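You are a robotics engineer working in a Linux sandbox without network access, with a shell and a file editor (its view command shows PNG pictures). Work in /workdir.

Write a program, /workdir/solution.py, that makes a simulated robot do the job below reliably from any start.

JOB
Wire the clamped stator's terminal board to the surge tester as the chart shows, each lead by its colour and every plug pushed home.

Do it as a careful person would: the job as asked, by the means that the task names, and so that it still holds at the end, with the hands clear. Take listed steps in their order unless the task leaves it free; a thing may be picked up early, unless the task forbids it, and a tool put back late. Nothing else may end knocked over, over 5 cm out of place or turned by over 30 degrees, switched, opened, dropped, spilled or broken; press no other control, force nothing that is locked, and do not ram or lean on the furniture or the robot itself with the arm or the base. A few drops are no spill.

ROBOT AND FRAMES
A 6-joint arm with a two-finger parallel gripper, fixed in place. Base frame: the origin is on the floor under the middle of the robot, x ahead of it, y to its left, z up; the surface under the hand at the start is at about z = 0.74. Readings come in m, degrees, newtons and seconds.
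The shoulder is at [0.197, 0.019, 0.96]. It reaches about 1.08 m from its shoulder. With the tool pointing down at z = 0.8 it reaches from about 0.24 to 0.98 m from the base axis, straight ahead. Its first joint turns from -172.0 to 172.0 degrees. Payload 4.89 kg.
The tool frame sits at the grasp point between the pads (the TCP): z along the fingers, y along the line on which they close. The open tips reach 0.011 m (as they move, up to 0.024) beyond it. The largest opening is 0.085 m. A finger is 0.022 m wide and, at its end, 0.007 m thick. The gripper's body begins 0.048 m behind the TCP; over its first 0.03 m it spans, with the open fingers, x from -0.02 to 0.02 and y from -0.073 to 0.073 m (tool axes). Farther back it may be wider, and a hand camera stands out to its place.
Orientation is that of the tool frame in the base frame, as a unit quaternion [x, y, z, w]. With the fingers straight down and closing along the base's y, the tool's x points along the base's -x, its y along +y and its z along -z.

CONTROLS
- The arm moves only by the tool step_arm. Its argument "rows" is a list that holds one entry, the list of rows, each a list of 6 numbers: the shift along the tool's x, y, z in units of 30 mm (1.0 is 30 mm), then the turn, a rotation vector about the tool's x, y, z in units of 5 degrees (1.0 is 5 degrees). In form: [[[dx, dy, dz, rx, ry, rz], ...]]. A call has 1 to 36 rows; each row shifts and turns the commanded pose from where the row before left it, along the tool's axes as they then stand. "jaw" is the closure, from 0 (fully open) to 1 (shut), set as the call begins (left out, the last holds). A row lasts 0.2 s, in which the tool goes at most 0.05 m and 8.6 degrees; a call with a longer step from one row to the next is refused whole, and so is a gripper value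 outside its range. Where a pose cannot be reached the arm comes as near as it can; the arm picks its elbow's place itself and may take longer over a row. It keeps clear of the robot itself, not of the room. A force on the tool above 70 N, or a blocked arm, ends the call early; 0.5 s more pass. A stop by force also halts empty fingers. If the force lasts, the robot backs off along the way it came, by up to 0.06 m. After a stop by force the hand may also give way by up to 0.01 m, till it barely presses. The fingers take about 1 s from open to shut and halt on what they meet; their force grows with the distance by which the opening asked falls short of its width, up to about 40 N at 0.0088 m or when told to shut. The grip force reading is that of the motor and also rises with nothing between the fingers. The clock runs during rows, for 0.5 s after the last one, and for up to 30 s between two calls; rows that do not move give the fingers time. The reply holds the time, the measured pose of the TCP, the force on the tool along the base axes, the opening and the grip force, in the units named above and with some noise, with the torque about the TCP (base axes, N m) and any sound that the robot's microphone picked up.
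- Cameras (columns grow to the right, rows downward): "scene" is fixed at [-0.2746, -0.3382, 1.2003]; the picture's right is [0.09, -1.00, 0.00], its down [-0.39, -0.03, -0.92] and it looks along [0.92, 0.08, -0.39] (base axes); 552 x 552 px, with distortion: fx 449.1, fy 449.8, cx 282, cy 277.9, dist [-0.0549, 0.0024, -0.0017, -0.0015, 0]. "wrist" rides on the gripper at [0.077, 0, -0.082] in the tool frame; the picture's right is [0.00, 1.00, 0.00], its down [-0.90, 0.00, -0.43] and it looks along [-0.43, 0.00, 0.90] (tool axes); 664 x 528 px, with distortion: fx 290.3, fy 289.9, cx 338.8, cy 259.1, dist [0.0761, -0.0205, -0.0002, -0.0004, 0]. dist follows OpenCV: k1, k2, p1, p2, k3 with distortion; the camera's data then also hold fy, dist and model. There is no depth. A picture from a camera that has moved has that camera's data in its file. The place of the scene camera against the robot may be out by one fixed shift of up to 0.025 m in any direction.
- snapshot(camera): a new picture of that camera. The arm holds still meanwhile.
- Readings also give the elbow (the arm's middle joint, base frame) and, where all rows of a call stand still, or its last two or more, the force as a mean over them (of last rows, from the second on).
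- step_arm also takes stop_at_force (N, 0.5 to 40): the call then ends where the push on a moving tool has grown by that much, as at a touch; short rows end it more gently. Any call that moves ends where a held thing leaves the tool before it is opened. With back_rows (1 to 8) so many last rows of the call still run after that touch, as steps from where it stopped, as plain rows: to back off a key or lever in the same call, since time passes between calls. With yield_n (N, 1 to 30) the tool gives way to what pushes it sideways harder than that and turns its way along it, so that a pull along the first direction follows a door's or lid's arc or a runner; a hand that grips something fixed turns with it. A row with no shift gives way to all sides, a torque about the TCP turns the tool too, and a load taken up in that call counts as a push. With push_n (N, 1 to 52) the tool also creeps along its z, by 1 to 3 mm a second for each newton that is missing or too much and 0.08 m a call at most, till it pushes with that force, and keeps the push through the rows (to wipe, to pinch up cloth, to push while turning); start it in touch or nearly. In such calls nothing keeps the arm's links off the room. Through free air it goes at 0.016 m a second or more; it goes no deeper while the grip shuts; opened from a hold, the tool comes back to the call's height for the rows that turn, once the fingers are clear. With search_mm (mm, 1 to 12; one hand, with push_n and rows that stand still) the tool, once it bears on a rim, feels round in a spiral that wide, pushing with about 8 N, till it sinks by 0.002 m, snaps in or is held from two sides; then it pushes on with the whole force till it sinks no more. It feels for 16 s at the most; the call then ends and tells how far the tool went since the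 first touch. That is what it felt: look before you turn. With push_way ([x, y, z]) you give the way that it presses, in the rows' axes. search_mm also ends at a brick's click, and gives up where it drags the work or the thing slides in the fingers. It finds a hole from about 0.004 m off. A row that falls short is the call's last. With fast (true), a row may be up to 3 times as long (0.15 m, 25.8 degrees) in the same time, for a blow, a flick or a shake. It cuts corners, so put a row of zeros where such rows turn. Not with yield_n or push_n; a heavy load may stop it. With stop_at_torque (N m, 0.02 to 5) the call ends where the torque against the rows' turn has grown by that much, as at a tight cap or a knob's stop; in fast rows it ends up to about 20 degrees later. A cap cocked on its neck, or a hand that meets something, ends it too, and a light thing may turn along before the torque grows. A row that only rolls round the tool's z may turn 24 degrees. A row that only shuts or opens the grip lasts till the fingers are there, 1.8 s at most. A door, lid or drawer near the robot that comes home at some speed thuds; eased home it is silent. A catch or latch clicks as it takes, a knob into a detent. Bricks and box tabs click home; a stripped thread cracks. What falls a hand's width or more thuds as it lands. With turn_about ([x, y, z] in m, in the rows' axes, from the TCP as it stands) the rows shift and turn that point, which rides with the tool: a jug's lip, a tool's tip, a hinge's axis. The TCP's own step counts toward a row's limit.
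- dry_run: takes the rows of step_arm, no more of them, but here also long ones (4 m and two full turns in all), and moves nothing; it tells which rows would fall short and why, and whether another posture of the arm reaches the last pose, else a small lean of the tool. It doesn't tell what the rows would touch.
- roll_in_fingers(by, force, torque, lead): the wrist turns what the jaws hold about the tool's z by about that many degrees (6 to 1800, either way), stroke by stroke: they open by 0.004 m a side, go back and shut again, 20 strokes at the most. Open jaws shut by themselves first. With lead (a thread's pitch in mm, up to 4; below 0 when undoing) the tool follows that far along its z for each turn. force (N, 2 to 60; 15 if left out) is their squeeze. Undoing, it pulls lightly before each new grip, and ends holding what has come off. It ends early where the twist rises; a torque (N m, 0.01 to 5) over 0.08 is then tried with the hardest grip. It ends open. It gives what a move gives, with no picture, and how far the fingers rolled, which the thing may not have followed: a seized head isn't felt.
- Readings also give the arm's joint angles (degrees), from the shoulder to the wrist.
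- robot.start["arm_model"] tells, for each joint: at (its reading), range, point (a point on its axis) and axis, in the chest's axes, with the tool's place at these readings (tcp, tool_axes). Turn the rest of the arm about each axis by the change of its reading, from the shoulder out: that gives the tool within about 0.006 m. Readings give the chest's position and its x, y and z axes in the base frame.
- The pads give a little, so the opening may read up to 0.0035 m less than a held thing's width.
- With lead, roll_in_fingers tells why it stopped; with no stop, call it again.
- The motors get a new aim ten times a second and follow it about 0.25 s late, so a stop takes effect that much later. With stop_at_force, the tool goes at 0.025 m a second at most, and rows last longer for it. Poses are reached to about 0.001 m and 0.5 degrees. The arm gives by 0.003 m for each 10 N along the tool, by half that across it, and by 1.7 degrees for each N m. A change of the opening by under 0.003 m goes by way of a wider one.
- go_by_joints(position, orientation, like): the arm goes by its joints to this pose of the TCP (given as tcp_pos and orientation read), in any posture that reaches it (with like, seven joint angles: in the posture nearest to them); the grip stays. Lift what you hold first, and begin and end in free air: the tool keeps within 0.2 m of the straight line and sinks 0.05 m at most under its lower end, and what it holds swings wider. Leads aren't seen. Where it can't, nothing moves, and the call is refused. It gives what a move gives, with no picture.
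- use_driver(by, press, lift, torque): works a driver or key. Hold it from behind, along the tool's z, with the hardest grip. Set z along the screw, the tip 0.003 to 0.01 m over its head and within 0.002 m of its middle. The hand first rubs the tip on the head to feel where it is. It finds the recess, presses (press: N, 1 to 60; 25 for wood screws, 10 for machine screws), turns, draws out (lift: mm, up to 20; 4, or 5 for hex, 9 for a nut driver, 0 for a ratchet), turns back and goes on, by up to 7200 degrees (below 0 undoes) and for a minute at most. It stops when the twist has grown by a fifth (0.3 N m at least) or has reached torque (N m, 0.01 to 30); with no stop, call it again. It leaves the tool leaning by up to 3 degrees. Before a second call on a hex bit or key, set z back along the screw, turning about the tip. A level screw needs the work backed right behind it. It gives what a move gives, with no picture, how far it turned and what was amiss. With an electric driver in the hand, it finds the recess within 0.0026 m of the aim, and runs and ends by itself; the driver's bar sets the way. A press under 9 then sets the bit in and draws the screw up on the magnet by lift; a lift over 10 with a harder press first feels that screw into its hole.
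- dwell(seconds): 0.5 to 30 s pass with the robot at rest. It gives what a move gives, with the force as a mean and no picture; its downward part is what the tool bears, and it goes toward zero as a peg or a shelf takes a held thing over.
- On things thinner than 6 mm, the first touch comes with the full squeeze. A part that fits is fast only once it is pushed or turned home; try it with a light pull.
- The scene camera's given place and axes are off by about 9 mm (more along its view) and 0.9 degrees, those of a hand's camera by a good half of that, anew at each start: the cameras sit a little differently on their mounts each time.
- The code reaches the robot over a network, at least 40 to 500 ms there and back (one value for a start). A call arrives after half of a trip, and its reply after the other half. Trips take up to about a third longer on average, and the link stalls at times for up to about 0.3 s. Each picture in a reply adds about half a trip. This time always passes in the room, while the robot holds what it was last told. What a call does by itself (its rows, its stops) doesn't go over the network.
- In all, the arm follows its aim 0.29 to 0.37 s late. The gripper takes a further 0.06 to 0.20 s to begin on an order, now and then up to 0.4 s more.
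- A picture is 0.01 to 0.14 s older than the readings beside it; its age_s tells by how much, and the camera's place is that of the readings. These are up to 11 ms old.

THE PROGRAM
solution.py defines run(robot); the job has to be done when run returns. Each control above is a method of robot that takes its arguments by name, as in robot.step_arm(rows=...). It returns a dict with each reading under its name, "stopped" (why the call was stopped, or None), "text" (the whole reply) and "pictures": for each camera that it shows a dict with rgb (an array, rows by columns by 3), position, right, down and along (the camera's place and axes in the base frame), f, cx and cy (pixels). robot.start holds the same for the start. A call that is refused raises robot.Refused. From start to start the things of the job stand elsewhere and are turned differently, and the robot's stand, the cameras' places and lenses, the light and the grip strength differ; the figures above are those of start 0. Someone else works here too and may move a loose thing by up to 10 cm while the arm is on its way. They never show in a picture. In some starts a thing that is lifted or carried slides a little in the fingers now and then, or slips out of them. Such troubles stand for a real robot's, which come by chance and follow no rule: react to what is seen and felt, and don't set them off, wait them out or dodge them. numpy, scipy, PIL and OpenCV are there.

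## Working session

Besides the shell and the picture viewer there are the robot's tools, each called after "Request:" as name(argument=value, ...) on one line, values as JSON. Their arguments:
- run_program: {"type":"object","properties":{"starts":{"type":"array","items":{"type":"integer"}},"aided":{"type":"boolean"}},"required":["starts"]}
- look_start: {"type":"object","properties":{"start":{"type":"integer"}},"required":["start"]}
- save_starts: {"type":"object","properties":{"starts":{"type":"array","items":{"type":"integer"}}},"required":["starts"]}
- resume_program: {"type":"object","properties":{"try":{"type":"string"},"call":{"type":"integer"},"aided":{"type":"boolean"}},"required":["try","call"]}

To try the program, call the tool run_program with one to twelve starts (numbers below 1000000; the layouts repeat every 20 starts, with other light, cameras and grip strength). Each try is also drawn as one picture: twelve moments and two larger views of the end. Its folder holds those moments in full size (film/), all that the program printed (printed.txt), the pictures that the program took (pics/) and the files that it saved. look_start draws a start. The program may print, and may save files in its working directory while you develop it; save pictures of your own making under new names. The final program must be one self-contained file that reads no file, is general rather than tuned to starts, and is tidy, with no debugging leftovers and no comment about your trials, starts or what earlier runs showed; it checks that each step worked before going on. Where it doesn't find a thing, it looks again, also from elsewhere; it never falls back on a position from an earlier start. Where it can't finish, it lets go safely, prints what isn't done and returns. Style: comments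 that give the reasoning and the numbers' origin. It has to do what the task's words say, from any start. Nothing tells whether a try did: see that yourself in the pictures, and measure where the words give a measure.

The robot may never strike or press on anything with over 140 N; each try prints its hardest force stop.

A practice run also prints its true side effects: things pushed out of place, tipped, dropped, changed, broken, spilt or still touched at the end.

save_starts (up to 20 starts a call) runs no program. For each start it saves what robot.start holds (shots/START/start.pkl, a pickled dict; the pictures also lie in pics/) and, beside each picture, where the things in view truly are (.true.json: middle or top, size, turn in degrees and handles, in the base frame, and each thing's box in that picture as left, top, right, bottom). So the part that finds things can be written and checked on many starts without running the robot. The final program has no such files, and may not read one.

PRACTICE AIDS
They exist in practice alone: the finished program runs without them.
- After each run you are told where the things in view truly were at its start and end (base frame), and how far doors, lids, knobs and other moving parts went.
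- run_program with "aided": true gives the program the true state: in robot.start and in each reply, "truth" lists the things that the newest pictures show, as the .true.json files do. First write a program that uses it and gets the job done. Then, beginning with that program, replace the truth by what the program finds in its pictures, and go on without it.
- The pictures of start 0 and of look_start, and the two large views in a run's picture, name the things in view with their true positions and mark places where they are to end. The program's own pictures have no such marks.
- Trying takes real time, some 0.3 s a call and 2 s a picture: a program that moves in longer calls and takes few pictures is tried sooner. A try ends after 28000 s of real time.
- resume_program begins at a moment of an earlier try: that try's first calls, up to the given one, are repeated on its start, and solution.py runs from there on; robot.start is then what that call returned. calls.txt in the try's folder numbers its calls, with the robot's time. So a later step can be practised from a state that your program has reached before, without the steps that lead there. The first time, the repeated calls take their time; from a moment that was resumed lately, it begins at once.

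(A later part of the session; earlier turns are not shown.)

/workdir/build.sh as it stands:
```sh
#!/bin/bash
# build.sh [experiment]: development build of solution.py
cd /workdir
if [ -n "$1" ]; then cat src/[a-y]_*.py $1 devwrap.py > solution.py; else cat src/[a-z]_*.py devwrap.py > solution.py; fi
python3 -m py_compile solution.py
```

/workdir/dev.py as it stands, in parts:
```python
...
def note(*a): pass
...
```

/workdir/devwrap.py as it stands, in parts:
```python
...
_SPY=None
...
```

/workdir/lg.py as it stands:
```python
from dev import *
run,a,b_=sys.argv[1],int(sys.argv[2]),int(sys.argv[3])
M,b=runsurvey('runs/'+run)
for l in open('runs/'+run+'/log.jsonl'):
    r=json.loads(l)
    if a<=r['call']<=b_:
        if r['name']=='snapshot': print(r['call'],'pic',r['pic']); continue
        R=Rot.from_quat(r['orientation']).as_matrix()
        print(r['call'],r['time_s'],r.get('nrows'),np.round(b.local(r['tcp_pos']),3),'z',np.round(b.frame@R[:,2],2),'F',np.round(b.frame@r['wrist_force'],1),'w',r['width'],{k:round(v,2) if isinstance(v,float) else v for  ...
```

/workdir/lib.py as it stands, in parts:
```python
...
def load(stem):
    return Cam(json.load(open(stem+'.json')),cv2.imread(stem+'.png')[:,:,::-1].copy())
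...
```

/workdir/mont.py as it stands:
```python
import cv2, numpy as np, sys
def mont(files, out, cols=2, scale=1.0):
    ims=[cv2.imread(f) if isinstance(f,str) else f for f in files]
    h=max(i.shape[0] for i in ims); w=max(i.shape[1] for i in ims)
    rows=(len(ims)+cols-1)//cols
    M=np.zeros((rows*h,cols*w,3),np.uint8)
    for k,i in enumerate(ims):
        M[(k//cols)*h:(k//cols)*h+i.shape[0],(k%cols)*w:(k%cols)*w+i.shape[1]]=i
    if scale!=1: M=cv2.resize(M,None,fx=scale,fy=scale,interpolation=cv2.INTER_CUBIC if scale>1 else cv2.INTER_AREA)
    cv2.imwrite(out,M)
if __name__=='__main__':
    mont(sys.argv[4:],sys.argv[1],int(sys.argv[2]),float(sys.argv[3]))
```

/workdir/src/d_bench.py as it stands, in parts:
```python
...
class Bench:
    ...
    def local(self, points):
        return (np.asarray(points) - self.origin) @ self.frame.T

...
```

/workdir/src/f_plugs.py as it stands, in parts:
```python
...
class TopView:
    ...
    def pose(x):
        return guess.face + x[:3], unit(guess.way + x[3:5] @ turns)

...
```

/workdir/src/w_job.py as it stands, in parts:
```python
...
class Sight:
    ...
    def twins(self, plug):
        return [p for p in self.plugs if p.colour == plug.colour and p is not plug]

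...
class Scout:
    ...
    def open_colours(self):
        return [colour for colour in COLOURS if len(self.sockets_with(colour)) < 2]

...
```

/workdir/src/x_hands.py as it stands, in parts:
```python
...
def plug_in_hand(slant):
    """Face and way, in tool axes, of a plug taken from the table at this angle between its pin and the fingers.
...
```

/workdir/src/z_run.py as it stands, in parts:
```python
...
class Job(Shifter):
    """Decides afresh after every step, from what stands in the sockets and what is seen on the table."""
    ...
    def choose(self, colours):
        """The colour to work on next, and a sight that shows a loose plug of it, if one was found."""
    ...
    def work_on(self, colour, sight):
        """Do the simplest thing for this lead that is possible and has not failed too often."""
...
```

```bash
cd /workdir && cat dev.py | head -80; python3 lg.py 023_start110 22 32; python3 - <<'E'
import pickle,numpy as np
rows=pickle.load(open('/workdir/twins.pkl','rb'))
for r in rows:
    if r[5]: print(r[0],r[1],r[2],r[3],r[4],r[6][:2].round(2),'twin',r[7][:2].round(2),'->',None if r[8] is None else r[8].round(2),'|',r[9])
E
```

```text
import json,glob,os,sys
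for f in sorted(glob.glob('/workdir/src/[a-y]_*.py')): exec(compile(open(f).read(),f,'exec'))
np.set_printoptions(precision=4,suppress=True,linewidth=200)
def loadpic(stem):
    d=json.load(open(stem+'.json')); d['rgb']=cv2.imread(stem+'.png')[:,:,::-1].copy(); return d
def save(name,rgb,scale=1):
    if scale!=1: rgb=cv2.resize(rgb,None,fx=scale,fy=scale,interpolation=cv2.INTER_CUBIC)
    cv2.imwrite(name,rgb[:,:,::-1] if rgb.ndim==3 else rgb)
from mont import mont
import re
def runpics(run):
    """list of (stem, truth, last reading) for each snapshot of a run"""
    stems=[f[:-4] for f in sorted(glob.glob(run+'/pics/*.png')) if '/000_' not in f]
    out=[];last=None;rd=None
    for l in open(run+'/log.jsonl'):
        r=json.loads(l)
        if r.get('truth') is not None: last=r['truth']
        if 'tcp_pos' in r: rd=r
        if r['name']=='snapshot' and len(out)<len(stems): out.append((stems[len(out)],last,rd))
    return out
def notes(run):
    return open(run+('/notes.txt' if os.path.exists(run+'/notes.txt') else '/printed.txt')).read()
def note(*a): pass
def runsurvey(run):
    t=notes(run)
    l=[l for l in t.split('\n') if ' survey ' in l][0]
    g=re.findall(r'\[([^\[\]]*)\]',l)
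    f=lambda s:np.array(s.replace(',',' ').split(),float)
    return f(g[1]),Bench([f(g[2]),f(g[3])])
def getview(item,M):
    stem,T,rd=item
    v=View(loadpic(stem),M)
    v.tool=(np.array(rd['tcp_pos']),Rot.from_quat(rd['orientation']).as_matrix())
    v.hand=hand_in_picture(v,v.tool,rd['width']); return v
def trueplugs(T):
    return [(t['name'].split()[0],np.array(t['centre']),t['yaw'],t['tilt']) for t in (T or []) if t['name'].endswith('plug')]
def drawplug(im,v,p,col=(255,0,255),k=1):
    for q in v.project(outline(p.face,p.way,v.pos)[0]):
        cv2.circle(im,tuple(((q+0.5)*k-0.5).round().astype(int)),1,col,-1)
22 pic 10
23 67.5 4 [-0.023  0.251  0.035] z [ 0.86  0.11 -0.5 ] F [ 0.   0.  -0.3] w 0.0232 {'stop_at_force': 7}  
24 69.6 7 [-0.024  0.251  0.023] z [ 0.86  0.11 -0.5 ] F [-0.4 -0.1  0. ] w 0.0232 {'stop_at_force': 7}  
25 70.9 1 [-0.024  0.251  0.023] z [ 0.86  0.11 -0.5 ] F [0.  0.1 0. ] w 0.0147 {'jaw': 1.0}  
26 106.9 30 [0.028 0.342 0.579] z [ 0.71  0.53 -0.46] F [-0.8  0.  -0.9] w 0.0147 {'stop_at_force': 5}  
27 139.7 30 [-0.037  0.035  0.168] z [ 0.33  0.39 -0.86] F [-0.1  0.4  0.1] w 0.0147 {'stop_at_force': 5}  
28 pic 11
29 141.2 3 [-0.059  0.035  0.153] z [ 0.33  0.39 -0.86] F [-0.5  0.5 -0.3] w 0.0147 {}  
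30 pic 12
31 142.7 1 [-0.037  0.036  0.152] z [ 0.33  0.39 -0.86] F [ 0.1 -0.5 -0.5] w 0.0147 {}  
32 145.8 6 [-0.037  0.039  0.102] z [ 0.33  0.39 -0.86] F [-0.7 -0.1 -0.3] w 0.0147 {'stop_at_force': 9}  
023:121 blue 5 connect 1 [-0.14  0.1 ] twin [-0.06  0.23] -> [-0.04  0.21  0.01] | blue 8 connect 1 0
017:58 yellow 7 connect 3 [ 0.04 -0.29] twin [-0.04 -0.23] -> [-0.07 -0.23  0.01] | yellow 4 connect 1 0
023:110 blue 5 connect 0 [-0.    0.25] twin [0.   0.22] -> [-0.21  0.09 -0.23] | blue blue haul 0 0
017:54 black 9 connect 0 [ 0.04 -0.42] twin [ 0.02 -0.45] -> [-0.07 -0.42  0.01] | black 1 connect 1 0
023:114 yellow 7 connect 0 [ 0.03 -0.24] twin [ 0.04 -0.2 ] -> [ 0.02 -0.46  0.01] | yellow 4 connect 1 0
021:46 blue 5 connect 0 [0.03 0.25] twin [0.04 0.21] -> [0.05 0.32 0.01] | blue 8 connect 1 0
021:48 blue 5 connect 1 [0.01 0.31] twin [0.04 0.23] -> [0.03 0.37 0.01] | blue 8 connect 1 0
023:117 yellow 7 connect 0 [ 0.03 -0.26] twin [ 0.05 -0.23] -> [-0.01 -0.38  0.01] | yellow 4 connect 1 0
023:116 yellow 7 connect 0 [ 0.04 -0.22] twin [ 0.06 -0.25] -> [-0.04 -0.46  0.01] | yellow 4 connect 1 0
021:76 yellow 7 connect 0 [ 0.04 -0.22] twin [ 0.06 -0.25] -> [-0.08 -0.45  0.01] | yellow 4 connect 1 0
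021:42 yellow 7 connect 0 [ 0.06 -0.21] twin [ 0.06 -0.24] -> [ 0.05 -0.4   0.01] | yellow 4 connect 1 0
017:54 red 3 connect 0 [0.06 0.36] twin [0.07 0.32] -> [0.02 0.38 0.01] | red 6 connect 1 0
023:118 yellow 7 move_plug 0 [ 0.06 -0.27] twin [ 0.07 -0.19] -> [ 0.08 -0.31  0.01] | yellow 4 connect 1 0
023:114 blue 5 connect 0 [0.07 0.23] twin [0.07 0.26] -> [0.07 0.29 0.01] | blue 8 connect 1 0
023:114 red 3 connect 0 [0.06 0.36] twin [0.08 0.32] -> [-0.06  0.19  0.01] | red 6 connect 1 0
017:54 blue 5 connect 0 [0.07 0.23] twin [0.08 0.26] -> [0.05 0.29 0.01] | blue 8 connect 1 0
021:45 yellow 7 connect 0 [ 0.09 -0.25] twin [ 0.1  -0.21] -> [-0.01 -0.36  0.02] | yellow 4 connect 1 0
017:56 blue 5 connect 1 [0.11 0.24] twin [0.1  0.21] -> [-0.1   0.35  0.01] | blue 8 connect 1 0
020:18 blue 5 connect 1 [0.03 0.22] twin [0.1  0.27] -> [-0.03  0.38  0.01] | blue 8 connect 1 0
021:69 blue 5 connect 0 [0.11 0.24] twin [0.11 0.2 ] -> [0.03 0.38 0.01] | blue 8 connect 1 0
023:121 blue 5 connect 0 [0.16 0.28] twin [0.16 0.24] -> [-0.21  0.09 -0.23] | blue blue haul 0 0
023:113 blue 5 connect 0 [0.16 0.25] twin [0.17 0.21] -> [-0.04  0.39  0.01] | blue 8 connect 1 0
023:115 blue 5 connect 0 [0.17 0.24] twin [0.18 0.21] -> [-0.03  0.33  0.01] | blue 8 move_plug 1 0
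021:55 blue 5 connect 0 [0.17 0.24] twin [0.18 0.2 ] -> [-0.1   0.32  0.01] | blue 8 connect 1 0
021:76 blue 5 connect 0 [0.18 0.24] twin [0.18 0.2 ] -> [0.06 0.36 0.01] | blue 8 connect 1 0
023:116 blue 5 connect 0 [0.18 0.24] twin [0.18 0.2 ] -> [0.07 0.35 0.01] | blue 8 connect 1 0
```

```bash
cd /workdir && grep -h " lift \[" runs/0{19,20,21,22,23}_start*/notes.txt /dev/null | wc -l; grep " lift \[" runs/0{19,20,21,22,23}_start*/notes.txt | sed 's/runs\///; s/notes.txt//' ; cat runs/024_*/printed.txt | head -60; for r in runs/024_*; do echo $r $(tail -1 $r/calls.txt | cut -c1-60); done
```

```text
28
020_start18/:[59 p15 t181.2] lift [0.18   0.36   0.0075] True
021_start42/:[255 p48 t731.6] lift [ 0.06   -0.36    0.0075] True
021_start45/:[248 p44 t810.6] lift [ 0.15   -0.3     0.0075] True
021_start46/:[24 p10 t75.1] lift [0.18   0.27   0.0075] True
021_start48/:[45 p13 t148.6] lift [0.06   0.36   0.0075] True
021_start55/:[24 p10 t67.4] lift [0.06   0.36   0.0075] True
021_start69/:[24 p10 t71.6] lift [0.18   0.3    0.0075] True
021_start76/:[22 p9 t59.7] lift [ 0.06   -0.36    0.0075] True
021_start76/:[71 p18 t255.1] lift [ 0.06   -0.36    0.0075] True
021_start76/:[168 p36 t596.5] lift [0.18   0.39   0.0075] True
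023_start110/:[25 p10 t70.9] lift [0.06   0.36   0.0075] True
023_start113/:[25 p10 t79.4] lift [0.09   0.39   0.0075] True
023_start114/:[27 p11 t78.2] lift [0.18   0.27   0.0075] True
023_start114/:[71 p19 t268.1] lift [0.09   0.27   0.0075] True
023_start114/:[436 p83 t1500.1] lift [ 0.18   -0.45    0.0075] True
023_start114/:[498 p96 t1730.4] lift [ 0.18   -0.45    0.0075] True
023_start115/:[27 p11 t85.9] lift [0.06   0.36   0.0075] True
023_start116/:[23 p9 t70.8] lift [ 0.06   -0.36    0.0075] True
023_start116/:[69 p18 t269.2] lift [ 0.06   -0.36    0.0075] True
023_start116/:[175 p40 t661.4] lift [0.18   0.39   0.0075] True
023_start117/:[164 p34 t475.6] lift [ 0.18   -0.33    0.0075] True
023_start118/:[189 p39 t557.8] lift [0.06   0.33   0.0075] True
023_start118/:[207 p42 t658.2] lift [0.06   0.3    0.0075] True
023_start118/:[224 p45 t734.1] lift [0.06   0.3    0.0075] True
023_start118/:[374 p74 t1286.7] lift [ 0.15   -0.3     0.0075] True
023_start121/:[25 p10 t81.4] lift [0.06   0.39   0.0075] True
023_start121/:[288 p72 t1139.5] lift [0.06   0.27   0.0075] True
023_start121/:[750 p157 t2788.4] lift [ 0.09   -0.36    0.0075] True
Trying again: the plug slipped out of the fingers
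Trying again: the plug has slid in the fingers
Trying again: the fingers closed to 0.0 mm, not on what they were meant for alone
Trying again: the fingers closed to 0.2 mm, not on what they were meant for alone
Trying again: the plug has slid in the fingers
Trying again: the fingers closed to 7.1 mm, not on what they were meant for alone
Trying again: the plug slipped out of the fingers
Trying again: the plug slipped out of the fingers
Trying again: the plug slipped out of the fingers
Trying again: the plug is not where it was seen
Trying again: the hand was stopped on its way: stopped in row 20: the force on the tool changed by as much as was asked; the commanded pose now lies on the row's line, as far along as the tool got
Trying again: the hand was stopped on its way: stopped in row 15: the force on the tool changed by as much as was asked; the commanded pose now lies on the row's line, as far along as the tool got
Trying again: the fingers closed to 0.0 mm, not on what they were meant for alone
Trying again: the fingers closed to 0.0 mm, not on what they were meant for alone
Trying again: the plug is not where it was seen
Trying again: the plug is not where it was seen
Trying again: there is no room for the hand at the plug
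Trying again: the fingers closed to 0.1 mm, not on what they were meant for alone
Trying again: there is no room for the hand at the plug
Trying again: there is no room for the hand at the plug
Trying again: the plug is not where it was seen
Trying again: the plug is not where it was seen
Trying again: there is no room for the hand at the plug
Trying again: the fingers closed to 0.0 mm, not on what they were meant for alone
Trying again: the blue plug lies where the hand cannot get at it
Trying again: the plug is not where it was seen
Trying again: the plug is not where it was seen
Trying again: the plug slipped out of the fingers
Not done: socket 6 of the terminal board lacks its blue plug
Not done: socket 3 of the tester lacks its blue plug
Trying again: the fingers closed to 0.0 mm, not on what they were meant for alone
Trying again: the fingers closed to 0.2 mm, not on what they were meant for alone
Trying again: the fingers closed to 0.1 mm, not on what they were meant for alone
Trying again: no loose blue plug was seen
Trying again: the plug has slid in the fingers
Trying again: the plug has slid in the fingers
runs/024_start202 330 1017.4 s step_arm
runs/024_start203 330 1029.2 s step_arm
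runs/024_start204 326 1067.5 s step_arm
runs/024_start205 391 1370.0 s step_arm
runs/024_start206 361 1228.5 s step_arm
runs/024_start207 315 1070.3 s step_arm
runs/024_start208 745 2755.9 s step_arm
runs/024_start209 420 1343.2 s step_arm
runs/024_start213 347 1125.7 s step_arm
runs/024_start214 529 1906.6 s step_arm
runs/024_start217 373 1190.3 s step_arm
runs/024_start218 326 1140.1 s step_arm
```

```bash
cd /workdir && cat mkres.py; echo ------; cat exp14.py; echo -----; cat exp13.py | head -60; cat src/d_bench.py; nproc; free -g
```

```text
import sys,re
from dev import *
# mkres.py RUN : header that restores the survey of a run
run='runs/'+sys.argv[1]; t=notes(run); l=[l for l in t.split('\n') if ' survey ' in l][0]
g=[np.array(x.replace(',',' ').split(),float).tolist() for x in re.findall(r'\[([^\[\]]*)\]',l)[1:4]]
import pickle; st=pickle.load(open('shots/%d/start.pkl'%(int(sys.argv[1].split('start')[1])%20),'rb'))
print('_M=np.array(%r); _P=[np.array(%r),np.array(%r)]'%tuple(g))
print('_AM=%r'%json.loads(json.dumps(st['arm_model'],default=lambda o:np.asarray(o).tolist())))
print('''def _restore(cls,robot):
    robot.start.setdefault('arm_model',_AM); J=cls(robot); J.arm.mount=_M; J.bench=Bench(_P); return J
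_WANT=['green','black','white','red','yellow','blue','red','yellow','blue','black','white','green']''')
------

# ---------------------------------------------------------------- the job

class Job(Shifter):
    """Decides afresh after every step, from what stands in the sockets and what is seen on the table."""

    PATIENCE, STEPS = 16, 100   # tries for one plug, and for all

    def __init__(self, robot):
        super().__init__(robot)
        self.wanted = []                                  # the chart's colour for each socket
        self.tried = {colour: [] for colour in COLOURS}   # what has been tried since a plug of this colour last went home
        self.pressed = [0] * 12                           # how often each socket's plug has been pressed in again
        self.doubted = []                                 # the sockets whose plugs did not look home at the last check
        self.pops, self.checked = 0, False                # pops heard until then, and whether nothing was touched since

    def burden(self, plug, sight):
        """How much it speaks against taking this plug next.

        A cable drags along what lies on it, and an outer plug's cable sweeps its twin against the units.  A lead
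        that has been begun is finished before more cables come to lie on it."""
        covers = 6 * np.sqrt(sight.covers(plug)) + 3 * np.sqrt(sum(map(sight.covers, sight.twins(plug))))
        return (covers + 0.8 * sight.sweeps(plug) + 10 * abs(self.bench.local(plug.middle)[1]) + 5 * (1 - plug.quality)
                + 0.5 * self.worn(plug.middle, 0.01) - 2.5 * len(self.sockets_with(plug.colour)) + 0.4 * len(self.tried[plug.colour]))

    def socket_for(self, plug):
        """The nearer socket comes first, so that the twin is dragged least."""
        empty = [socket for socket in range(12) if self.wanted[socket] == plug.colour and socket not in self.standing]
        return min(empty, key=lambda socket: np.linalg.norm(self.bench.sockets[socket] - plug.face))

    def choose(self, colours):
        """The colour to work on next, and a sight that shows a loose plug of it, if one was found."""
        begun = [colour for colour in colours if self.sockets_with(colour)]
        sight = self.find(begun or colours)
        if not sight:
            self.phantoms = []
            return min(begun or colours, key=lambda colour: len(self.tried[colour])), None
        plug = min((p for p in sight.plugs if p.colour in colours), key=lambda p: self.burden(p, sight))
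        note("seen", *["%s %.2f %.1f," % (p.colour[:3], p.quality, self.burden(p, sight)) for p in sight.plugs], [p.colour[:3] for p in sight.doubtful])
        self.side = np.sign(self.bench.local(plug.face)[1])
        self.threaded = any(map(sight.covers, [plug] + sight.twins(plug)))
        if (self.tried[plug.colour] or plug.quality < 0.9 or unit(sight.eye - plug.face)[2] < 0.8
                or not self.plan(plug, sight.others(plug), self.socket_for(plug))):
            # While nothing can be done, the look moves along the cable, of which the fingers hide much.
            back = 0.06 * (self.tried[plug.colour].count(None) % 3)
            closer = self.overview(plug.middle - plug.way * back, 0.25 + back / 2)
            own = [p for p in closer.plugs if p.colour == plug.colour]
            if all(p.gap(plug.middle) > 0.01 for p in own):
                self.phantoms.append(plug.middle)
            if own or plug.quality < 0.9:
                sight = closer
        return plug.colour, sight

    def work_on(self, colour, sight):
        """Do the simplest thing for this lead that is possible and has not failed too often."""
        tried = self.tried[colour]
        self.wary = bool(tried)
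        plugs = [p for p in sight.plugs if p.colour == colour] if sight else []
        burdens = [self.burden(p, sight) for p in plugs]
        options = [(rank + burden - min(burdens), way, (plug, sight, self.socket_for(plug))) for plug, burden in zip(plugs, burdens)
                   for way, rank in ((self.connect, 3.6 * (sight.cables.flanks(plug) > 0.5)), (self.move_plug, 1.5), (self.draw_cable, 2.6))]
        if plugs or not sight or len(tried) > 2:
            options.append((5.2 - 0.25 * len(tried), self.haul, (colour,)))
        # After the plug has been shifted, taking it as it lies deserves a fresh try.
        counts = tried if not tried or tried[-1] == self.connect else [way for way in tried if way != self.connect]
        for _, way, arguments in sorted(options, key=lambda option: option[0] + counts.count(option[1])):
            note("==", colour, arguments[-1], way.__name__, len(plugs), len(tried))
            tried.append(way)
            if way(*arguments):
                return
            tried.pop()
        tried += [None] * (1 if sight else 4)
        raise Trouble(f"the {colour} plug lies where the hand cannot get at it" if plugs else f"no loose {colour} plug was seen")

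    def check_standing(self):
        """Look at the standing plugs from six sides and press in those that do not look home.

        A slow pull on a cable can draw a plug without a sound, so this is done at the end as well as after a pop."""
        bench, self.pops = self.bench, self.arm.heard("pop")
        views = [self.look_at(panel.mean(0) + 0.02 * UP, 0.27, yaw=bench.yaw + turn, lean=0.8)
                 for panel in np.split(bench.sockets, 2) for turn in (0.6, 0, -0.6)]
        # Cables may hide a plug; once it has been pressed, the pictures have to speak against it.
        self.doubted = [s for s in sorted(self.standing) if looks_home(views, bench.sockets[s]) < -0.12 * bool(self.pressed[s])]
        again = [socket for socket in self.doubted if self.pressed[socket] < 3]
        note("doubted", self.doubted, again)
        self.checked = not again
        for socket in again:
            self.pressed[socket] += 1
            self.press_in(socket)

    def recover(self):
        """After trouble: put down what the hand holds and take the hand away."""
        try:
            if self.holding():
                self.set_down()
            self.let_go()
            self.rise()
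        except Trouble as trouble:
            print(trouble)

    def wire(self):
        for _ in range(self.STEPS):
            colours, before = [c for c in self.open_colours() if len(self.tried[c]) < self.PATIENCE], set(self.standing)
            try:
                if self.pops < self.arm.heard("pop") or not (colours or self.checked):
                    self.check_standing()
                elif colours:
                    self.checked = False
                    self.work_on(*self.choose(colours))
                else:
                    break
            except Trouble as trouble:
                print(f"Trying again: {trouble}")
                note("trouble", trouble)
                self.recover()
            for socket in set(self.standing) - before:
                self.tried[self.wanted[socket]], self.spots, self.pressed[socket] = [], [], 0

    def do(self):
        self.wanted = self.study()
        # The side far from the shoulder is cleared first, since a lead from the cramped side may have to be laid out there.
        self.side = np.sign(self.bench.local(self.base)[1]) * -1
        for side in (-self.side, self.side):
            self.overview(self.bench.at(0.05, 0.33 * side))
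        self.wire()
        # The hand ends open and well above the leads.
        self.travel(self.viewpoint(self.bench.at(-0.04, 0, PANEL_HEIGHT), 0.35, self.bench.yaw), opening=0.085)


def run(robot):
    job = Job(robot)
    try:
        job.do()
    except Trouble as trouble:
        print(trouble)
    if not job.wanted:
        print("Not done: no lead is wired")
    for socket, colour in enumerate(job.wanted):
        place = f"socket {socket % 6 + 1} of the {'tester' if socket >= 6 else 'terminal board'}"
        if socket not in job.standing:
            print(f"Not done: {place} lacks its {colour} plug")
        elif socket in job.doubted:
            print(f"Not done: the {colour} plug in {place} does not look home")

_wire=Job.wire
def wire(self):
    _wire(self); arm=self.arm
    rng=np.random.default_rng(int(abs(self.bench.origin[0])*1e7))
    held=plug_in_hand(np.radians(35))
    picks=list(rng.permutation(sorted(self.standing))[:3])
    if rng.random()<0.5 and 10 not in picks and 10 in self.standing: picks[0]=10
    out=rng.random()<0.4
    for n,socket in enumerate(picks):
        if n==2 and not out: break
        try:
            ways = [(gap - (kin is not arm.kin), kin, yaw) for kin in arm.postures for yaw, gap in zip(*self.insertion_yaws(held, socket, kin))]
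            _,kin,yaw=max(ways,key=lambda w:w[0])
            home=upright_pose(self.bench.sockets[socket],held,yaw)
            self.reach_standing(home,kin); arm.grip(0); arm.trim()
            popped=self.draw_out(0.010 if n<2 else 0.04)
            if n==2: arm.go(*moved(arm.aim,self.bench.left*0.02-self.bench.away*0.02),stop_at_force=4)
            note('INJECT',socket,n==2,popped,arm.width)
            self.withdraw()
        except Trouble as t:
            note('inject trouble',t); self.recover()
    self.pops=arm.heard('pop'); self.checked=False; self.pressed=[0]*12
    note('INJECTED'); _wire(self)
Job.wire=wire
-----

class Job(Shifter): pass
def run(robot):
    job=Job(robot)
    try:
        w=job.study()
        ok = w==['green','black','white','red','yellow','blue','red','yellow','blue','black','white','green']
        n=[]
        for side in (1,-1):
            s=job.overview(job.bench.at(0.05,0.33*side))
            n+=[p for p in s.plugs if all(p.gap(q.middle)>0.005 for q in n)]
        note('result',ok,len(n),[c for c in COLOURS if sum(p.colour==c for p in n)!=2],min(p.quality for p in n),job.bench.table)
    except Trouble as t: note('trouble',t)

# ---------------------------------------------------------------- the bench

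TABLE = 0.74            # the given height of the table, used until the panels have been measured
PANEL_HEIGHT = 0.0405   # of both socket panels over the table, by triangulation and by touch


class Bench:
    """The fixed things, in a frame between the two panels: u away from the reader, v to the left, h over the table."""

    def __init__(self, panels):
        self.sockets = np.vstack([grid_points(p) for p in panels])
        self.yaw = bearing(heading(panels[0][3]) + heading(panels[1][3]))
        self.away, self.left = heading(self.yaw), heading(self.yaw + np.pi / 2)
        self.table = self.sockets[:, 2].mean() - PANEL_HEIGHT
        self.origin = np.r_[self.sockets[:, :2].mean(0), self.table]
        self.frame = np.array([self.away, self.left, UP])
        (bu, bv, _), (tu, tv, _) = (self.local(p[:3]) for p in panels)
        # Outlines (u from, u to, v from, v to, top) as triangulated from the hand camera, in metres from each panel.
        self.boxes = np.array([
            (bu - 0.062, bu + 0.062, bv - 0.079, bv + 0.079, PANEL_HEIGHT),   # terminal board
            (bu - 0.070, bu + 0.200, bv - 0.086, bv + 0.086, 0.007),          # its base plate
            (bu + 0.060, bu + 0.180, bv - 0.048, bv + 0.048, 0.098),          # stator and its tails
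            (bu + 0.115, bu + 0.150, bv - 0.075, bv + 0.075, 0.090),          # clamps
            (tu - 0.062, tu + 0.062, tv - 0.079, tv + 0.079, PANEL_HEIGHT),   # tester's panel
            (tu + 0.060, tu + 0.182, tv - 0.079, tv + 0.079, 0.093),          # tester's housing
            (tu + 0.200, tu + 0.260, tv - 0.192, tv - 0.050, 0.008),          # its mains cord
            (tu + 0.250, tu + 0.292, tv - 0.237, tv - 0.192, 0.022),          # and the box that this runs to
            *[(0.245 + 0.5 * h, 0.5, -0.25, 0.23, h + 0.06) for h in np.arange(0, 0.3, 0.06)]])   # leaning chart

    def local(self, points):
        return (np.asarray(points) - self.origin) @ self.frame.T

    def at(self, u, v, h=0.0):
        return self.origin + np.array([u, v, h]) @ self.frame

    def room(self, points, boxes=None):
        """Distance from points to the nearest fixed thing on the table."""
        boxes = self.boxes if boxes is None else boxes
        p = self.local(points)[..., None, :]
        du = np.maximum(boxes[:, 0] - p[..., 0], p[..., 0] - boxes[:, 1])
        dv = np.maximum(boxes[:, 2] - p[..., 1], p[..., 1] - boxes[:, 3])
        gaps = np.stack([du, dv, p[..., 2] - boxes[:, 4]], -1)
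        return (np.linalg.norm(np.maximum(gaps, 0), axis=-1) + np.minimum(gaps.max(-1), 0)).min(-1)

    def hides(self, eye, points):
        """Whether a fixed thing stands between the eye and each point."""
        eye, way = self.local(eye), self.local(points) - self.local(eye)
        way[np.abs(way) < 1e-9] = 1e-9
        hidden = np.zeros(way.shape[:-1], bool)
        for u0, u1, v0, v1, top in self.boxes:
            a, b = ((np.array(corner) - eye) / way for corner in ((u0, v0, -1), (u1, v1, top)))
            hidden |= np.minimum(a, b).max(-1) < np.minimum(np.maximum(a, b).min(-1), 1)
        return hidden
2
               total        used        free      shared  buff/cache   available
Mem:               3           0           3           0           0           3
Swap:              0           0           0
```

```bash
cd /workdir && cat src/f_plugs.py
```

```text
# ---------------------------------------------------------------- plugs

# A plug as measured in close pictures, along its axis from the body's front face.
PIN, BODY, BOOT, RADIUS, PIN_RADIUS = 0.016, 0.032, 0.010, 0.0075, 0.002
LEAD = 0.45    # length of a cable
HOLD = 0.023   # how far behind the face the pads hold a plug, so that the finger tips stay 8 mm off the panel


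class Plug:
    """Middle of the body's front face and the way the pin points."""

    def __init__(self, colour, face, way, quality=0.0):
        self.colour, self.face, self.way, self.quality = colour, np.array(face, float), unit(way), quality
        self.middle = self.at(-BODY / 2)

    def at(self, along):
        return self.face + self.way * along

    def gap(self, points):
        """Distance of points from the pin, the body and the boot."""
        along = (points - self.face) @ self.way
        off = np.linalg.norm(points - self.face - along[..., None] * self.way, axis=-1)
        return np.min([np.hypot(np.maximum(off - radius, 0), along - np.clip(along, low, high))
                       for low, high, radius in ((0, PIN, PIN_RADIUS), (-BODY, 0, RADIUS), (-BODY - BOOT, 0, 0.004))], axis=0)


class TopView:
    """A picture laid out on a level plane in the bench's frame, with each cell's likeness to the leads' colours."""

    CELL = 0.0015

    def __init__(self, view, bench, height, middle, reach):
        self.view, self.bench, self.height = view, bench, height
        steps = np.arange(-reach, reach, self.CELL)
        self.corner = bench.local(middle)[:2] - reach
        u, v = np.meshgrid(self.corner[0] + reach + steps, self.corner[1] + reach + steps, indexing="ij")
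        self.points = bench.origin + np.dstack([u, v, np.full_like(u, height)]) @ bench.frame
        uv = view.project(self.points)
        self.rgb = sample(view.rgb, uv)
        self.seen = view.inside(uv) & (sample(view.hand, uv) == 0) & ~bench.hides(view.pos, self.points)
        # The ground's brightness: a median over 6 cm, in which the thin leads do not count.
        grey = self.rgb.mean(2).astype(np.uint8)
        grey[~self.seen] = np.median(grey[self.seen]) if self.seen.any() else 0
        self.ground = cv2.medianBlur(grey, 41).astype(np.float32) + 1
        self.like = (likeness(self.rgb, self.ground) * self.seen[..., None]).astype(np.float32)

    def read(self, layer, points):
        cells = (self.bench.local(points)[..., :2] - self.corner) / self.CELL
        return sample(np.ascontiguousarray(layer, np.float32), cells[..., ::-1])

    def rough_plugs(self, colour):
        """Poses in which a plug of this colour may lie in the plane, best first.

        A plug is a bar of its colour with free sides, a tail at one end and a brass pin at the other."""
        like = np.ascontiguousarray(self.like[..., COLOURS.index(colour)])
        thick = cv2.filter2D(like, -1, disc_kernel(0, 0.0055, self.CELL))
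        around = cv2.filter2D(like, -1, disc_kernel(0.020, 0.025, self.CELL))
        middles = self.points[(thick > 0.55) & (around < 0.5) & (thick > cv2.dilate(thick, np.ones((5, 5))) - 0.12)]
        if len(middles) == 0:
            return []
        middles = middles[::len(middles) // 1500 + 1]
        tint = np.log(self.rgb.astype(np.float32) + 10)
        brass = tint[..., :2].min(2) - tint[..., 2]
        angles = np.radians(np.arange(0, 360, 10))
        ways = np.c_[np.cos(angles), np.sin(angles), 0 * angles]

        def mean(layer, along, across):
            """Mean over spots given in mm from the body's middle, for every middle and every way."""
            a, b = (m.reshape(-1, 1, 1) / 1000 for m in np.meshgrid(along, across))
            return self.read(layer, middles[:, None, None] + a * ways + b * np.cross(UP, ways)).mean(1)

        body = mean(like, (-13, -8, -3, 3, 8, 13), (-4.5, 0, 4.5))
        # The twin may lie right beside it, so one free side is nearly enough.
        sides = [0.6 * mean(like, (-12, 0, 12), (12.5 * s,)) + 0.6 * mean(like, (-23, 23), (7 * s,)) for s in (-1, 1)]
        beside = 0.7 * np.minimum(*sides) + 0.3 * np.maximum(*sides)
        tail = mean(like, (-23, -27), (0,)) - mean(like, (37, 40), (0,))
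        pin = np.clip(mean(brass, (24, 27, 30), (0,)) - mean(brass, (24, 27, 30), (-6, 6)), -0.1, 0.4)
        score = body - beside + 0.25 * tail + pin
        best = [(i, score[i].argmax()) for i in np.argsort(-score.max(1)) if score[i].max() > 0.9]
        return [Plug(colour, middles[i] + ways[k] * BODY / 2, ways[k], score[i, k]) for i, k in best]

    def plugs(self, colour):
        """The plugs of this colour that lie in the plane, and things that may be plugs but did not fit well."""
        tried, fits = [], []
        for rough in self.rough_plugs(colour):
            if len(tried) < 10 and not (any(p.quality > 0.9 and p.gap(rough.middle) < 0.005 for _, p in fits) or any(
                    np.linalg.norm(t.middle - rough.middle) < 0.005 and t.way @ rough.way > 0.99 for t in tried)):
                tried.append(rough)
                fits.append((rough, fit_lying(self.view, rough)))
        sure, doubtful = [], []
        for rough, plug in sorted(fits, key=lambda f: -f[1].quality - 0.3 * f[0].quality):
            if any(p.gap(plug.middle) < 0.005 for p in sure + doubtful):
                continue
            if plug.quality > 0.75 and plug.quality + rough.quality > 1.85:
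                sure.append(plug)
            elif rough.quality > 1.1 and plug.quality + rough.quality > 1.7:
                doubtful.append(rough)
        return sure, doubtful

    def trace(self, plug):
        """Points 6 mm apart along the cable from a plug's boot on, as far as its colour can be followed."""
        like = np.ascontiguousarray(self.like[..., COLOURS.index(plug.colour)])
        points, angle = [np.r_[plug.at(-BODY - BOOT)[:2], self.bench.table + self.height]], bearing(-plug.way)
        turns, blind, known = np.linspace(-0.6, 0.6, 13), 0, 1
        while len(points) < 55 and blind < 4:
            ways = np.array([heading(angle + t) for t in turns])
            ahead = self.read(like, points[-1] + ways[:, None] * np.array([0.003, 0.006, 0.009, 0.012])[:, None]).mean(1)
            k = (ahead - 0.2 * np.abs(turns)).argmax()
            angle += turns[k]
            points.append(points[-1] + 0.006 * heading(angle))
            # Under another lead the cable may be out of sight for longer.
            if ahead[k] > 0.15:
                blind, known = 0, len(points)
            else:
                blind += 0.3 if self.read(self.like, points[-1]).max() > 0.6 else 1
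        return np.array(points[:known])

    def covers(self, plug, colours, length):
        """How often leads of these other colours pass over the cable, from this plug on for that length."""
        line = self.trace(plug)[:int(length / 0.006)]
        if len(line) < 3 or not colours:
            return 0
        fine = np.array([np.interp(np.arange(0, len(line) - 1, 0.2), np.arange(len(line)), c) for c in line.T]).T
        across = np.cross(UP, unit(np.gradient(fine, axis=0)))[:, None] * np.linspace(-0.002, 0.002, 5)[:, None]
        like = self.read(self.like, fine[:, None] + across)
        own = like[..., COLOURS.index(plug.colour)].max(1)
        other = like[:, 2, [COLOURS.index(c) for c in colours]].max(1)
        hidden = (own < 0.5 * np.median(own)) & (other > 0.4)
        return int(np.sum(np.diff(np.flatnonzero(hidden), prepend=-9) > 4))

    def flanks(self, plug):
        """How much it looks as if another lead's cable ran so close along the plug that the pads would pinch it too.

        There it hides under the plug's curve, so it is looked for on straight lines both ahead of and behind the body."""
        offset, slope, along = np.meshgrid(np.linspace(-0.012, 0.012, 17), np.linspace(-0.6, 0.6, 17),
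                                           np.r_[0.025:0.042:0.004, -0.033:-0.012:0.005], indexing="ij")
        points = plug.at(-HOLD) + along[..., None] * plug.way + (offset + slope * along)[..., None] * np.cross(UP, plug.way)
        like = self.read(self.like, points)
        return np.delete(np.minimum(like[:, :, :5].mean(2), like[:, :, 5:].mean(2)), COLOURS.index(plug.colour), -1).max()

    def clutter(self, points, radius, but=None):
        """How surely some lead, other than of the colour `but`, lies within the radius of each place."""
        like = self.like[..., [colour != but for colour in COLOURS]].max(2)
        return ramp(self.read(cv2.dilate(like, (disc_kernel(0, radius, self.CELL) > 0).astype(np.uint8)), points), 0.35, 0.75)


# The outline as rows of (place along the axis, radius, rounding, way the end faces or 0 for a side, angle from the middle).
OUTLINE = np.array([(-s, RADIUS, 0, 0, a) for s in np.linspace(0.003, BODY - 0.004, 6) for a in (-90, 90)]
                   + [(s, PIN_RADIUS, 0, 0, a) for s in (0.008, 0.011) for a in (-90, 90)]
                   + [(-BODY - s, 0.0041 - 0.12 * s, 0, 0, a) for s in (0.004, 0.0075) for a in (-90, 90)]
                   + [(-0.0016, RADIUS - 0.0016, 0.0016, 1, a) for a in (-55, -42, -30, 30, 42, 55)]
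                   + [(0.003 - BODY, RADIUS - 0.003, 0.003, -1, a) for a in (-80, -65, 65, 80)]
                   + [(PIN - 0.001, 0.0002, 0.001, 1, a) for a in (-20, 0, 20)])


def outline(face, way, eye, table=OUTLINE):
    """Points on the outline of a plug, or of many, as seen from `eye`, and the outward normals there."""
    def dot(a, b):
        return (a * b).sum(-1, keepdims=True)

    along, radius, rounding, sense, angle = table.T[:, :, None]
    face, way = face[..., None, :], way[..., None, :]
    middle = face + way * along
    near = eye - face - way * dot(eye - face, way)
    distance = np.sqrt(dot(near, near))
    near = near / distance
    # A side's edge is where the sight line grazes it; of a rim, the half shows that reaches farther out.
    angle = np.where(sense == 0, np.sign(angle) * np.arccos(np.minimum(radius / distance, 0.9)), np.radians(angle))
    half = np.where(sense * dot(middle - eye, way) < 0, -1, 1)
    radial = half * near * np.cos(angle) + np.cross(way, near) * np.sin(angle)
    spot = middle + radius * radial
    normal = unit(np.cross(np.cross(way, radial), spot - eye) + 1e-12)
    normal = np.where(sense == 0, radial, normal * np.sign(dot(normal, radial + sense * way)))
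    return spot + rounding * normal, normal


def fit_plug(views, guess, doubt, spans=(0.004, 0.0025, 0.0015)):
    """Fit a plug's pose to its edges in the pictures.  `doubt(face, way)` gives further misses that should be zero.

    The quality is the share of outline points that found an edge within 0.5 mm or 0.7 pixels."""
    across = unit(np.cross(guess.way, UP if abs(guess.way[2]) < 0.9 else heading(0)))
    turns = np.array([across, np.cross(guess.way, across)])

    def pose(x):
        return guess.face + x[:3], unit(guess.way + x[3:5] @ turns)

    x = np.zeros(6)   # shift, turn, and the pixels by which blur and shading move every edge outward
    for span in spans:
        seen = []
        for view in views:
            points, normals = outline(*pose(x), view.pos)
            uv = view.project(points)
            out = view.project(points + 0.001 * normals) - uv
            per_mm = np.linalg.norm(out, axis=1)
            out /= per_mm[:, None] + 1e-9
            steps = np.arange(-1, 1.001, 0.04) * max(span * 1000 * np.median(per_mm), 2.5)
            line = uv[:, None] + out[:, None] * steps[None, :, None]
            change = sample(view.tones, line + 0.5 * out[:, None]) - sample(view.tones, line - 0.5 * out[:, None])
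            slope = np.linalg.norm(change, axis=2)
            peak = (slope * np.exp(-0.7 * (steps / steps[-1]) ** 2)).argmax(1)
            weight = np.maximum(slope - 0.6 * slope[np.arange(len(peak)), peak][:, None], 0)
            weight *= np.abs(steps[None] - steps[peak][:, None]) < 1.5
            edge = uv + out * ((weight * steps).sum(1) / (weight.sum(1) + 1e-9))[:, None]
            use = view.inside(uv, 4) & (slope[np.arange(len(peak)), peak] > 3)
            seen.append((view, edge, out, use, np.maximum(0.7, 0.5 * per_mm)))

        def edge_misses(x):
            return np.concatenate([(((view.project(outline(*pose(x), view.pos)[0]) - edge) * out).sum(1) + x[5]) * use
                                   for view, edge, out, use, _ in seen])

        def misses(x):
            m = edge_misses(x) / 0.35
            return np.r_[np.sign(m) * np.sqrt(4 * np.log1p(m * m / 4)), doubt(*pose(x)), x[5] / 0.2]

        x = least_squares(misses, x, x_scale=[0.001] * 3 + [0.03] * 2 + [0.3], max_nfev=12).x
    good = (np.abs(edge_misses(x)) < np.concatenate([s[4] for s in seen])) & np.concatenate([s[3] for s in seen])
    return Plug(guess.colour, *pose(x), good.mean())


def fit_lying(view, rough):
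    """A lying plug's pose from one picture.  Its height is taken as known, since shadows spoil a guess from its size."""
    return fit_plug([view], rough, lambda face, way: [(face - way * BODY / 2 - rough.middle)[2] / 0.0004, (way - rough.way)[2] / 0.02])


# Spots on one side of a held plug, as in OUTLINE, and their weights; a weight below 0 wants no edge there.
FLANK = np.array([(s / 1000, PIN_RADIUS, 0, 0, 90, 0.7) for s in range(6, 14)]
                 + [(s / 1000, PIN_RADIUS, 0, 0, 90, -0.7) for s in range(18, 22)]
                 + [(-s / 1000, 0.0072, 0, 0, 90, 0.5) for s in range(1, 5)]
                 + [(-BODY - s / 1000, 0.0041 - 0.00012 * s, 0, 0, 90, 0.7) for s in range(4, 10)]
                 + [(-BODY - BOOT - s / 1000, 0.0033, 0, 0, 90, -0.5) for s in range(2, 5)]
                 + [(PIN - 0.002, 0.0001, 0.002, 1, a, 1.5) for a in (0, 30)]
                 + [(-0.0016, RADIUS - 0.0018, 0.0016, 1, a, 1.2) for a in (28, 40, 52, 65)]
                 + [(0.003 - BODY, RADIUS - 0.003, 0.003, -1, a, 0.7) for a in (60, 75)]
                 + [(0.0003 - BODY - BOOT, 0.0025, 0.0003, -1, a, 0.8) for a in (50, 65)])


def plug_between_fingers(sights, held, most_turn=0.72):
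    """Face and way in tool axes of the plug in the hand, from pictures (view, tool pose) with different backgrounds.

    Between flat pads a plug can only turn about where they hold it and slide along, so that is searched.  An edge
    counts as far as it shows on both sides of the plug and in every picture, which one of the background does not."""
    pivot, slant = held[0] - held[1] * HOLD, np.arctan2(held[1][0], held[1][2])
    table = np.vstack([FLANK[:, :5], FLANK[:, :5] * [1, 1, 1, 1, -1]])
    camera, (place, axes) = sights[0]
    best = np.zeros(3)   # turn, slide, and shift sideways with the fingers
    for spans, counts in (((0, 0, 0.002), (1, 1, 41)), ((most_turn, 0.014, 0), (37, 41, 1)), ((0.06, 0.0015, 0.001), (13, 11, 21))):
        tries = np.array([m.ravel() for m in np.meshgrid(*(b + np.linspace(-s, s, c) for b, s, c in zip(best, spans, counts)))]).T
        ways = np.c_[np.sin(slant + tries[:, 0]), 0 * tries[:, 0], np.cos(slant + tries[:, 0])]
        faces = pivot + ways * (HOLD + tries[:, 1:2]) + [0, 1, 0] * tries[:, 2:]
        points, normals = outline(place + faces @ axes.T, ways @ axes.T, camera.pos, table)
        pixels = [camera.project(points + side * normals) for side in (-0.0004, 0.0004)]
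        edges = []
        for view, _ in sights:
            inner, outer = (sample(view.tones, uv) for uv in pixels)
            edges.append(np.tanh(np.linalg.norm(outer - inner, axis=2) / (inner + outer + 60).sum(2) / 0.07) ** 0.7)
        edge = (np.min(edges, axis=0) + np.mean(edges, axis=0)) / 2
        score = np.minimum(*np.split(edge, 2, axis=1)) @ FLANK[:, 5] - np.abs(tries) @ (2, 50, 0)
        k = score.argmax()
        best = tries[k]
    return faces[k], ways[k]


# Spots on a standing plug, as in OUTLINE: eight on its sides, six on each half of its upper rim and six on its lower rim.
STANDING = np.array([(-s, RADIUS if s < BODY else 0.0035, 0, 0, a) for s in (0.014, 0.02, 0.026, 0.037) for a in (-90, 90)]
                    + [(0.003 - BODY, RADIUS - 0.003, 0.003, -1, a) for a in (-70, -55, -40, 40, 55, 70)]
                    + [(0.003 - BODY, RADIUS - 0.003, 0.003, 1, a) for a in (-50, -30, -10, 10, 30, 50)]
                    + [(-0.0016, RADIUS - 0.0016, 0.0016, 1, a) for a in (-55, -33, -11, 11, 33, 55)])


def could_be(colour, rgb, ground):
    """How well pixels would suit an upright plug of this colour, lit or shaded, on a panel as bright as `ground`."""
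    like, light = likeness(rgb, ground), rgb.mean(-1) / ground
    if colour == "white":
        return ramp(like[..., :4].max(-1), 0.5, 0.1) * ramp(light, 0.45, 0.65)
    if colour == "black":
        return ramp(like[..., :4].max(-1), 0.7, 0.3) * ramp(light, 0.65, 0.45)
    return ramp(like[..., COLOURS.index(colour)], 0.2, 0.7)


def standing_plug(views, socket, colour):
    """How clearly a plug of this colour shows in a socket, and how much better it fits flush than 4 to 13 mm high.

    A spot scores 1 if the picture's edge runs along the outline there with that colour inside, and 0 by chance."""
    heights = np.r_[-0.001:0.0011:0.001, 0.004:0.0131:0.001]
    faces, scores, weights = socket + heights[:, None] * UP, [], []
    for view in views:
        points, normals = outline(faces, 0 * faces - UP, view.pos, STANDING)
        uv = view.project(points)
        out = unit(view.project(points + 0.001 * normals) - uv + 1e-9)
        pairs = [(sample(view.tones, uv + 0.7 * step), sample(view.tones, uv - 0.7 * step)) for step in (out, out[..., ::-1] * [1, -1])]
        across, along = (((a - b) ** 2).sum(-1) / ((a + b).sum(-1) + 180) ** 2 for a, b in pairs)
        panel = sample(view.rgb, view.project(socket + 0.02 * np.array([heading(a) for a in np.linspace(0, 6.2, 24)])))
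        own = could_be(colour, sample(view.rgb, uv - 1.5 * out), np.percentile(panel.mean(1), 70) + 1)
        scores.append(own * (across - along) / (across + along + 1e-4))
        # A view counts the more, the nearer and flatter it is and the less of the plug's body other leads hide.
        ray, free = view.pos - socket, np.all(view.inside(uv) & (sample(view.hand, uv) == 0))
        weights.append(free * np.linalg.norm(ray[:2]) / (ray @ ray) * (own[1:6, :6].mean() + 0.05) + 1e-9)
    score = np.average(scores, axis=0, weights=weights)
    # The rims tell the height; whether a plug is there at all is told by its upper part, which no socket ring resembles.
    rims = score[:, 8:].mean(1)
    return score[:, :14].mean(1).max(), rims[:3].max() - rims[3:].max()
```

```bash
cd /workdir && cp -r src src_old9 && cat > exp15_tail.py <<'E'

_carry=Job.carry
def carry(self,path,step=0.03,settle=2,wary=False):
    b=self.bench
    if max(b.local(p[0])[2] for p in path)<0.4: return _carry(self,path,step,settle,wary)
    for part in np.array_split(np.arange(len(path)),14):
        _carry(self,[path[i] for i in part],step,0,wary)
        self.robot.snapshot(camera='scene')
        T=[(t['name'][:3],b.local(t['centre']).round(3),t['tilt']) for t in _SPY.truth if t['name']==self._col+' plug']
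        R=self.arm.pose[1]
        note('way',b.local(self.arm.pose[0]+R@plug_in_hand(0.55)[0]).round(3),(b.frame@R@plug_in_hand(0.55)[1]).round(2),T)
Job.carry=carry
def wire(self):
    c,s=self.choose(self.open_colours()); self._col=c
    self.threaded=True
    self.work_on(c,s)
    self.robot.snapshot(camera='scene')
    note('after',[(t['name'][:3],self.bench.local(t['centre']).round(3),t['yaw']) for t in _SPY.truth if t['name']==self._col+' plug'])
Job.wire=wire
E
cat src/z_run.py exp15_tail.py > exp15.py && ./build.sh exp15.py
```

```text
(no output)
```

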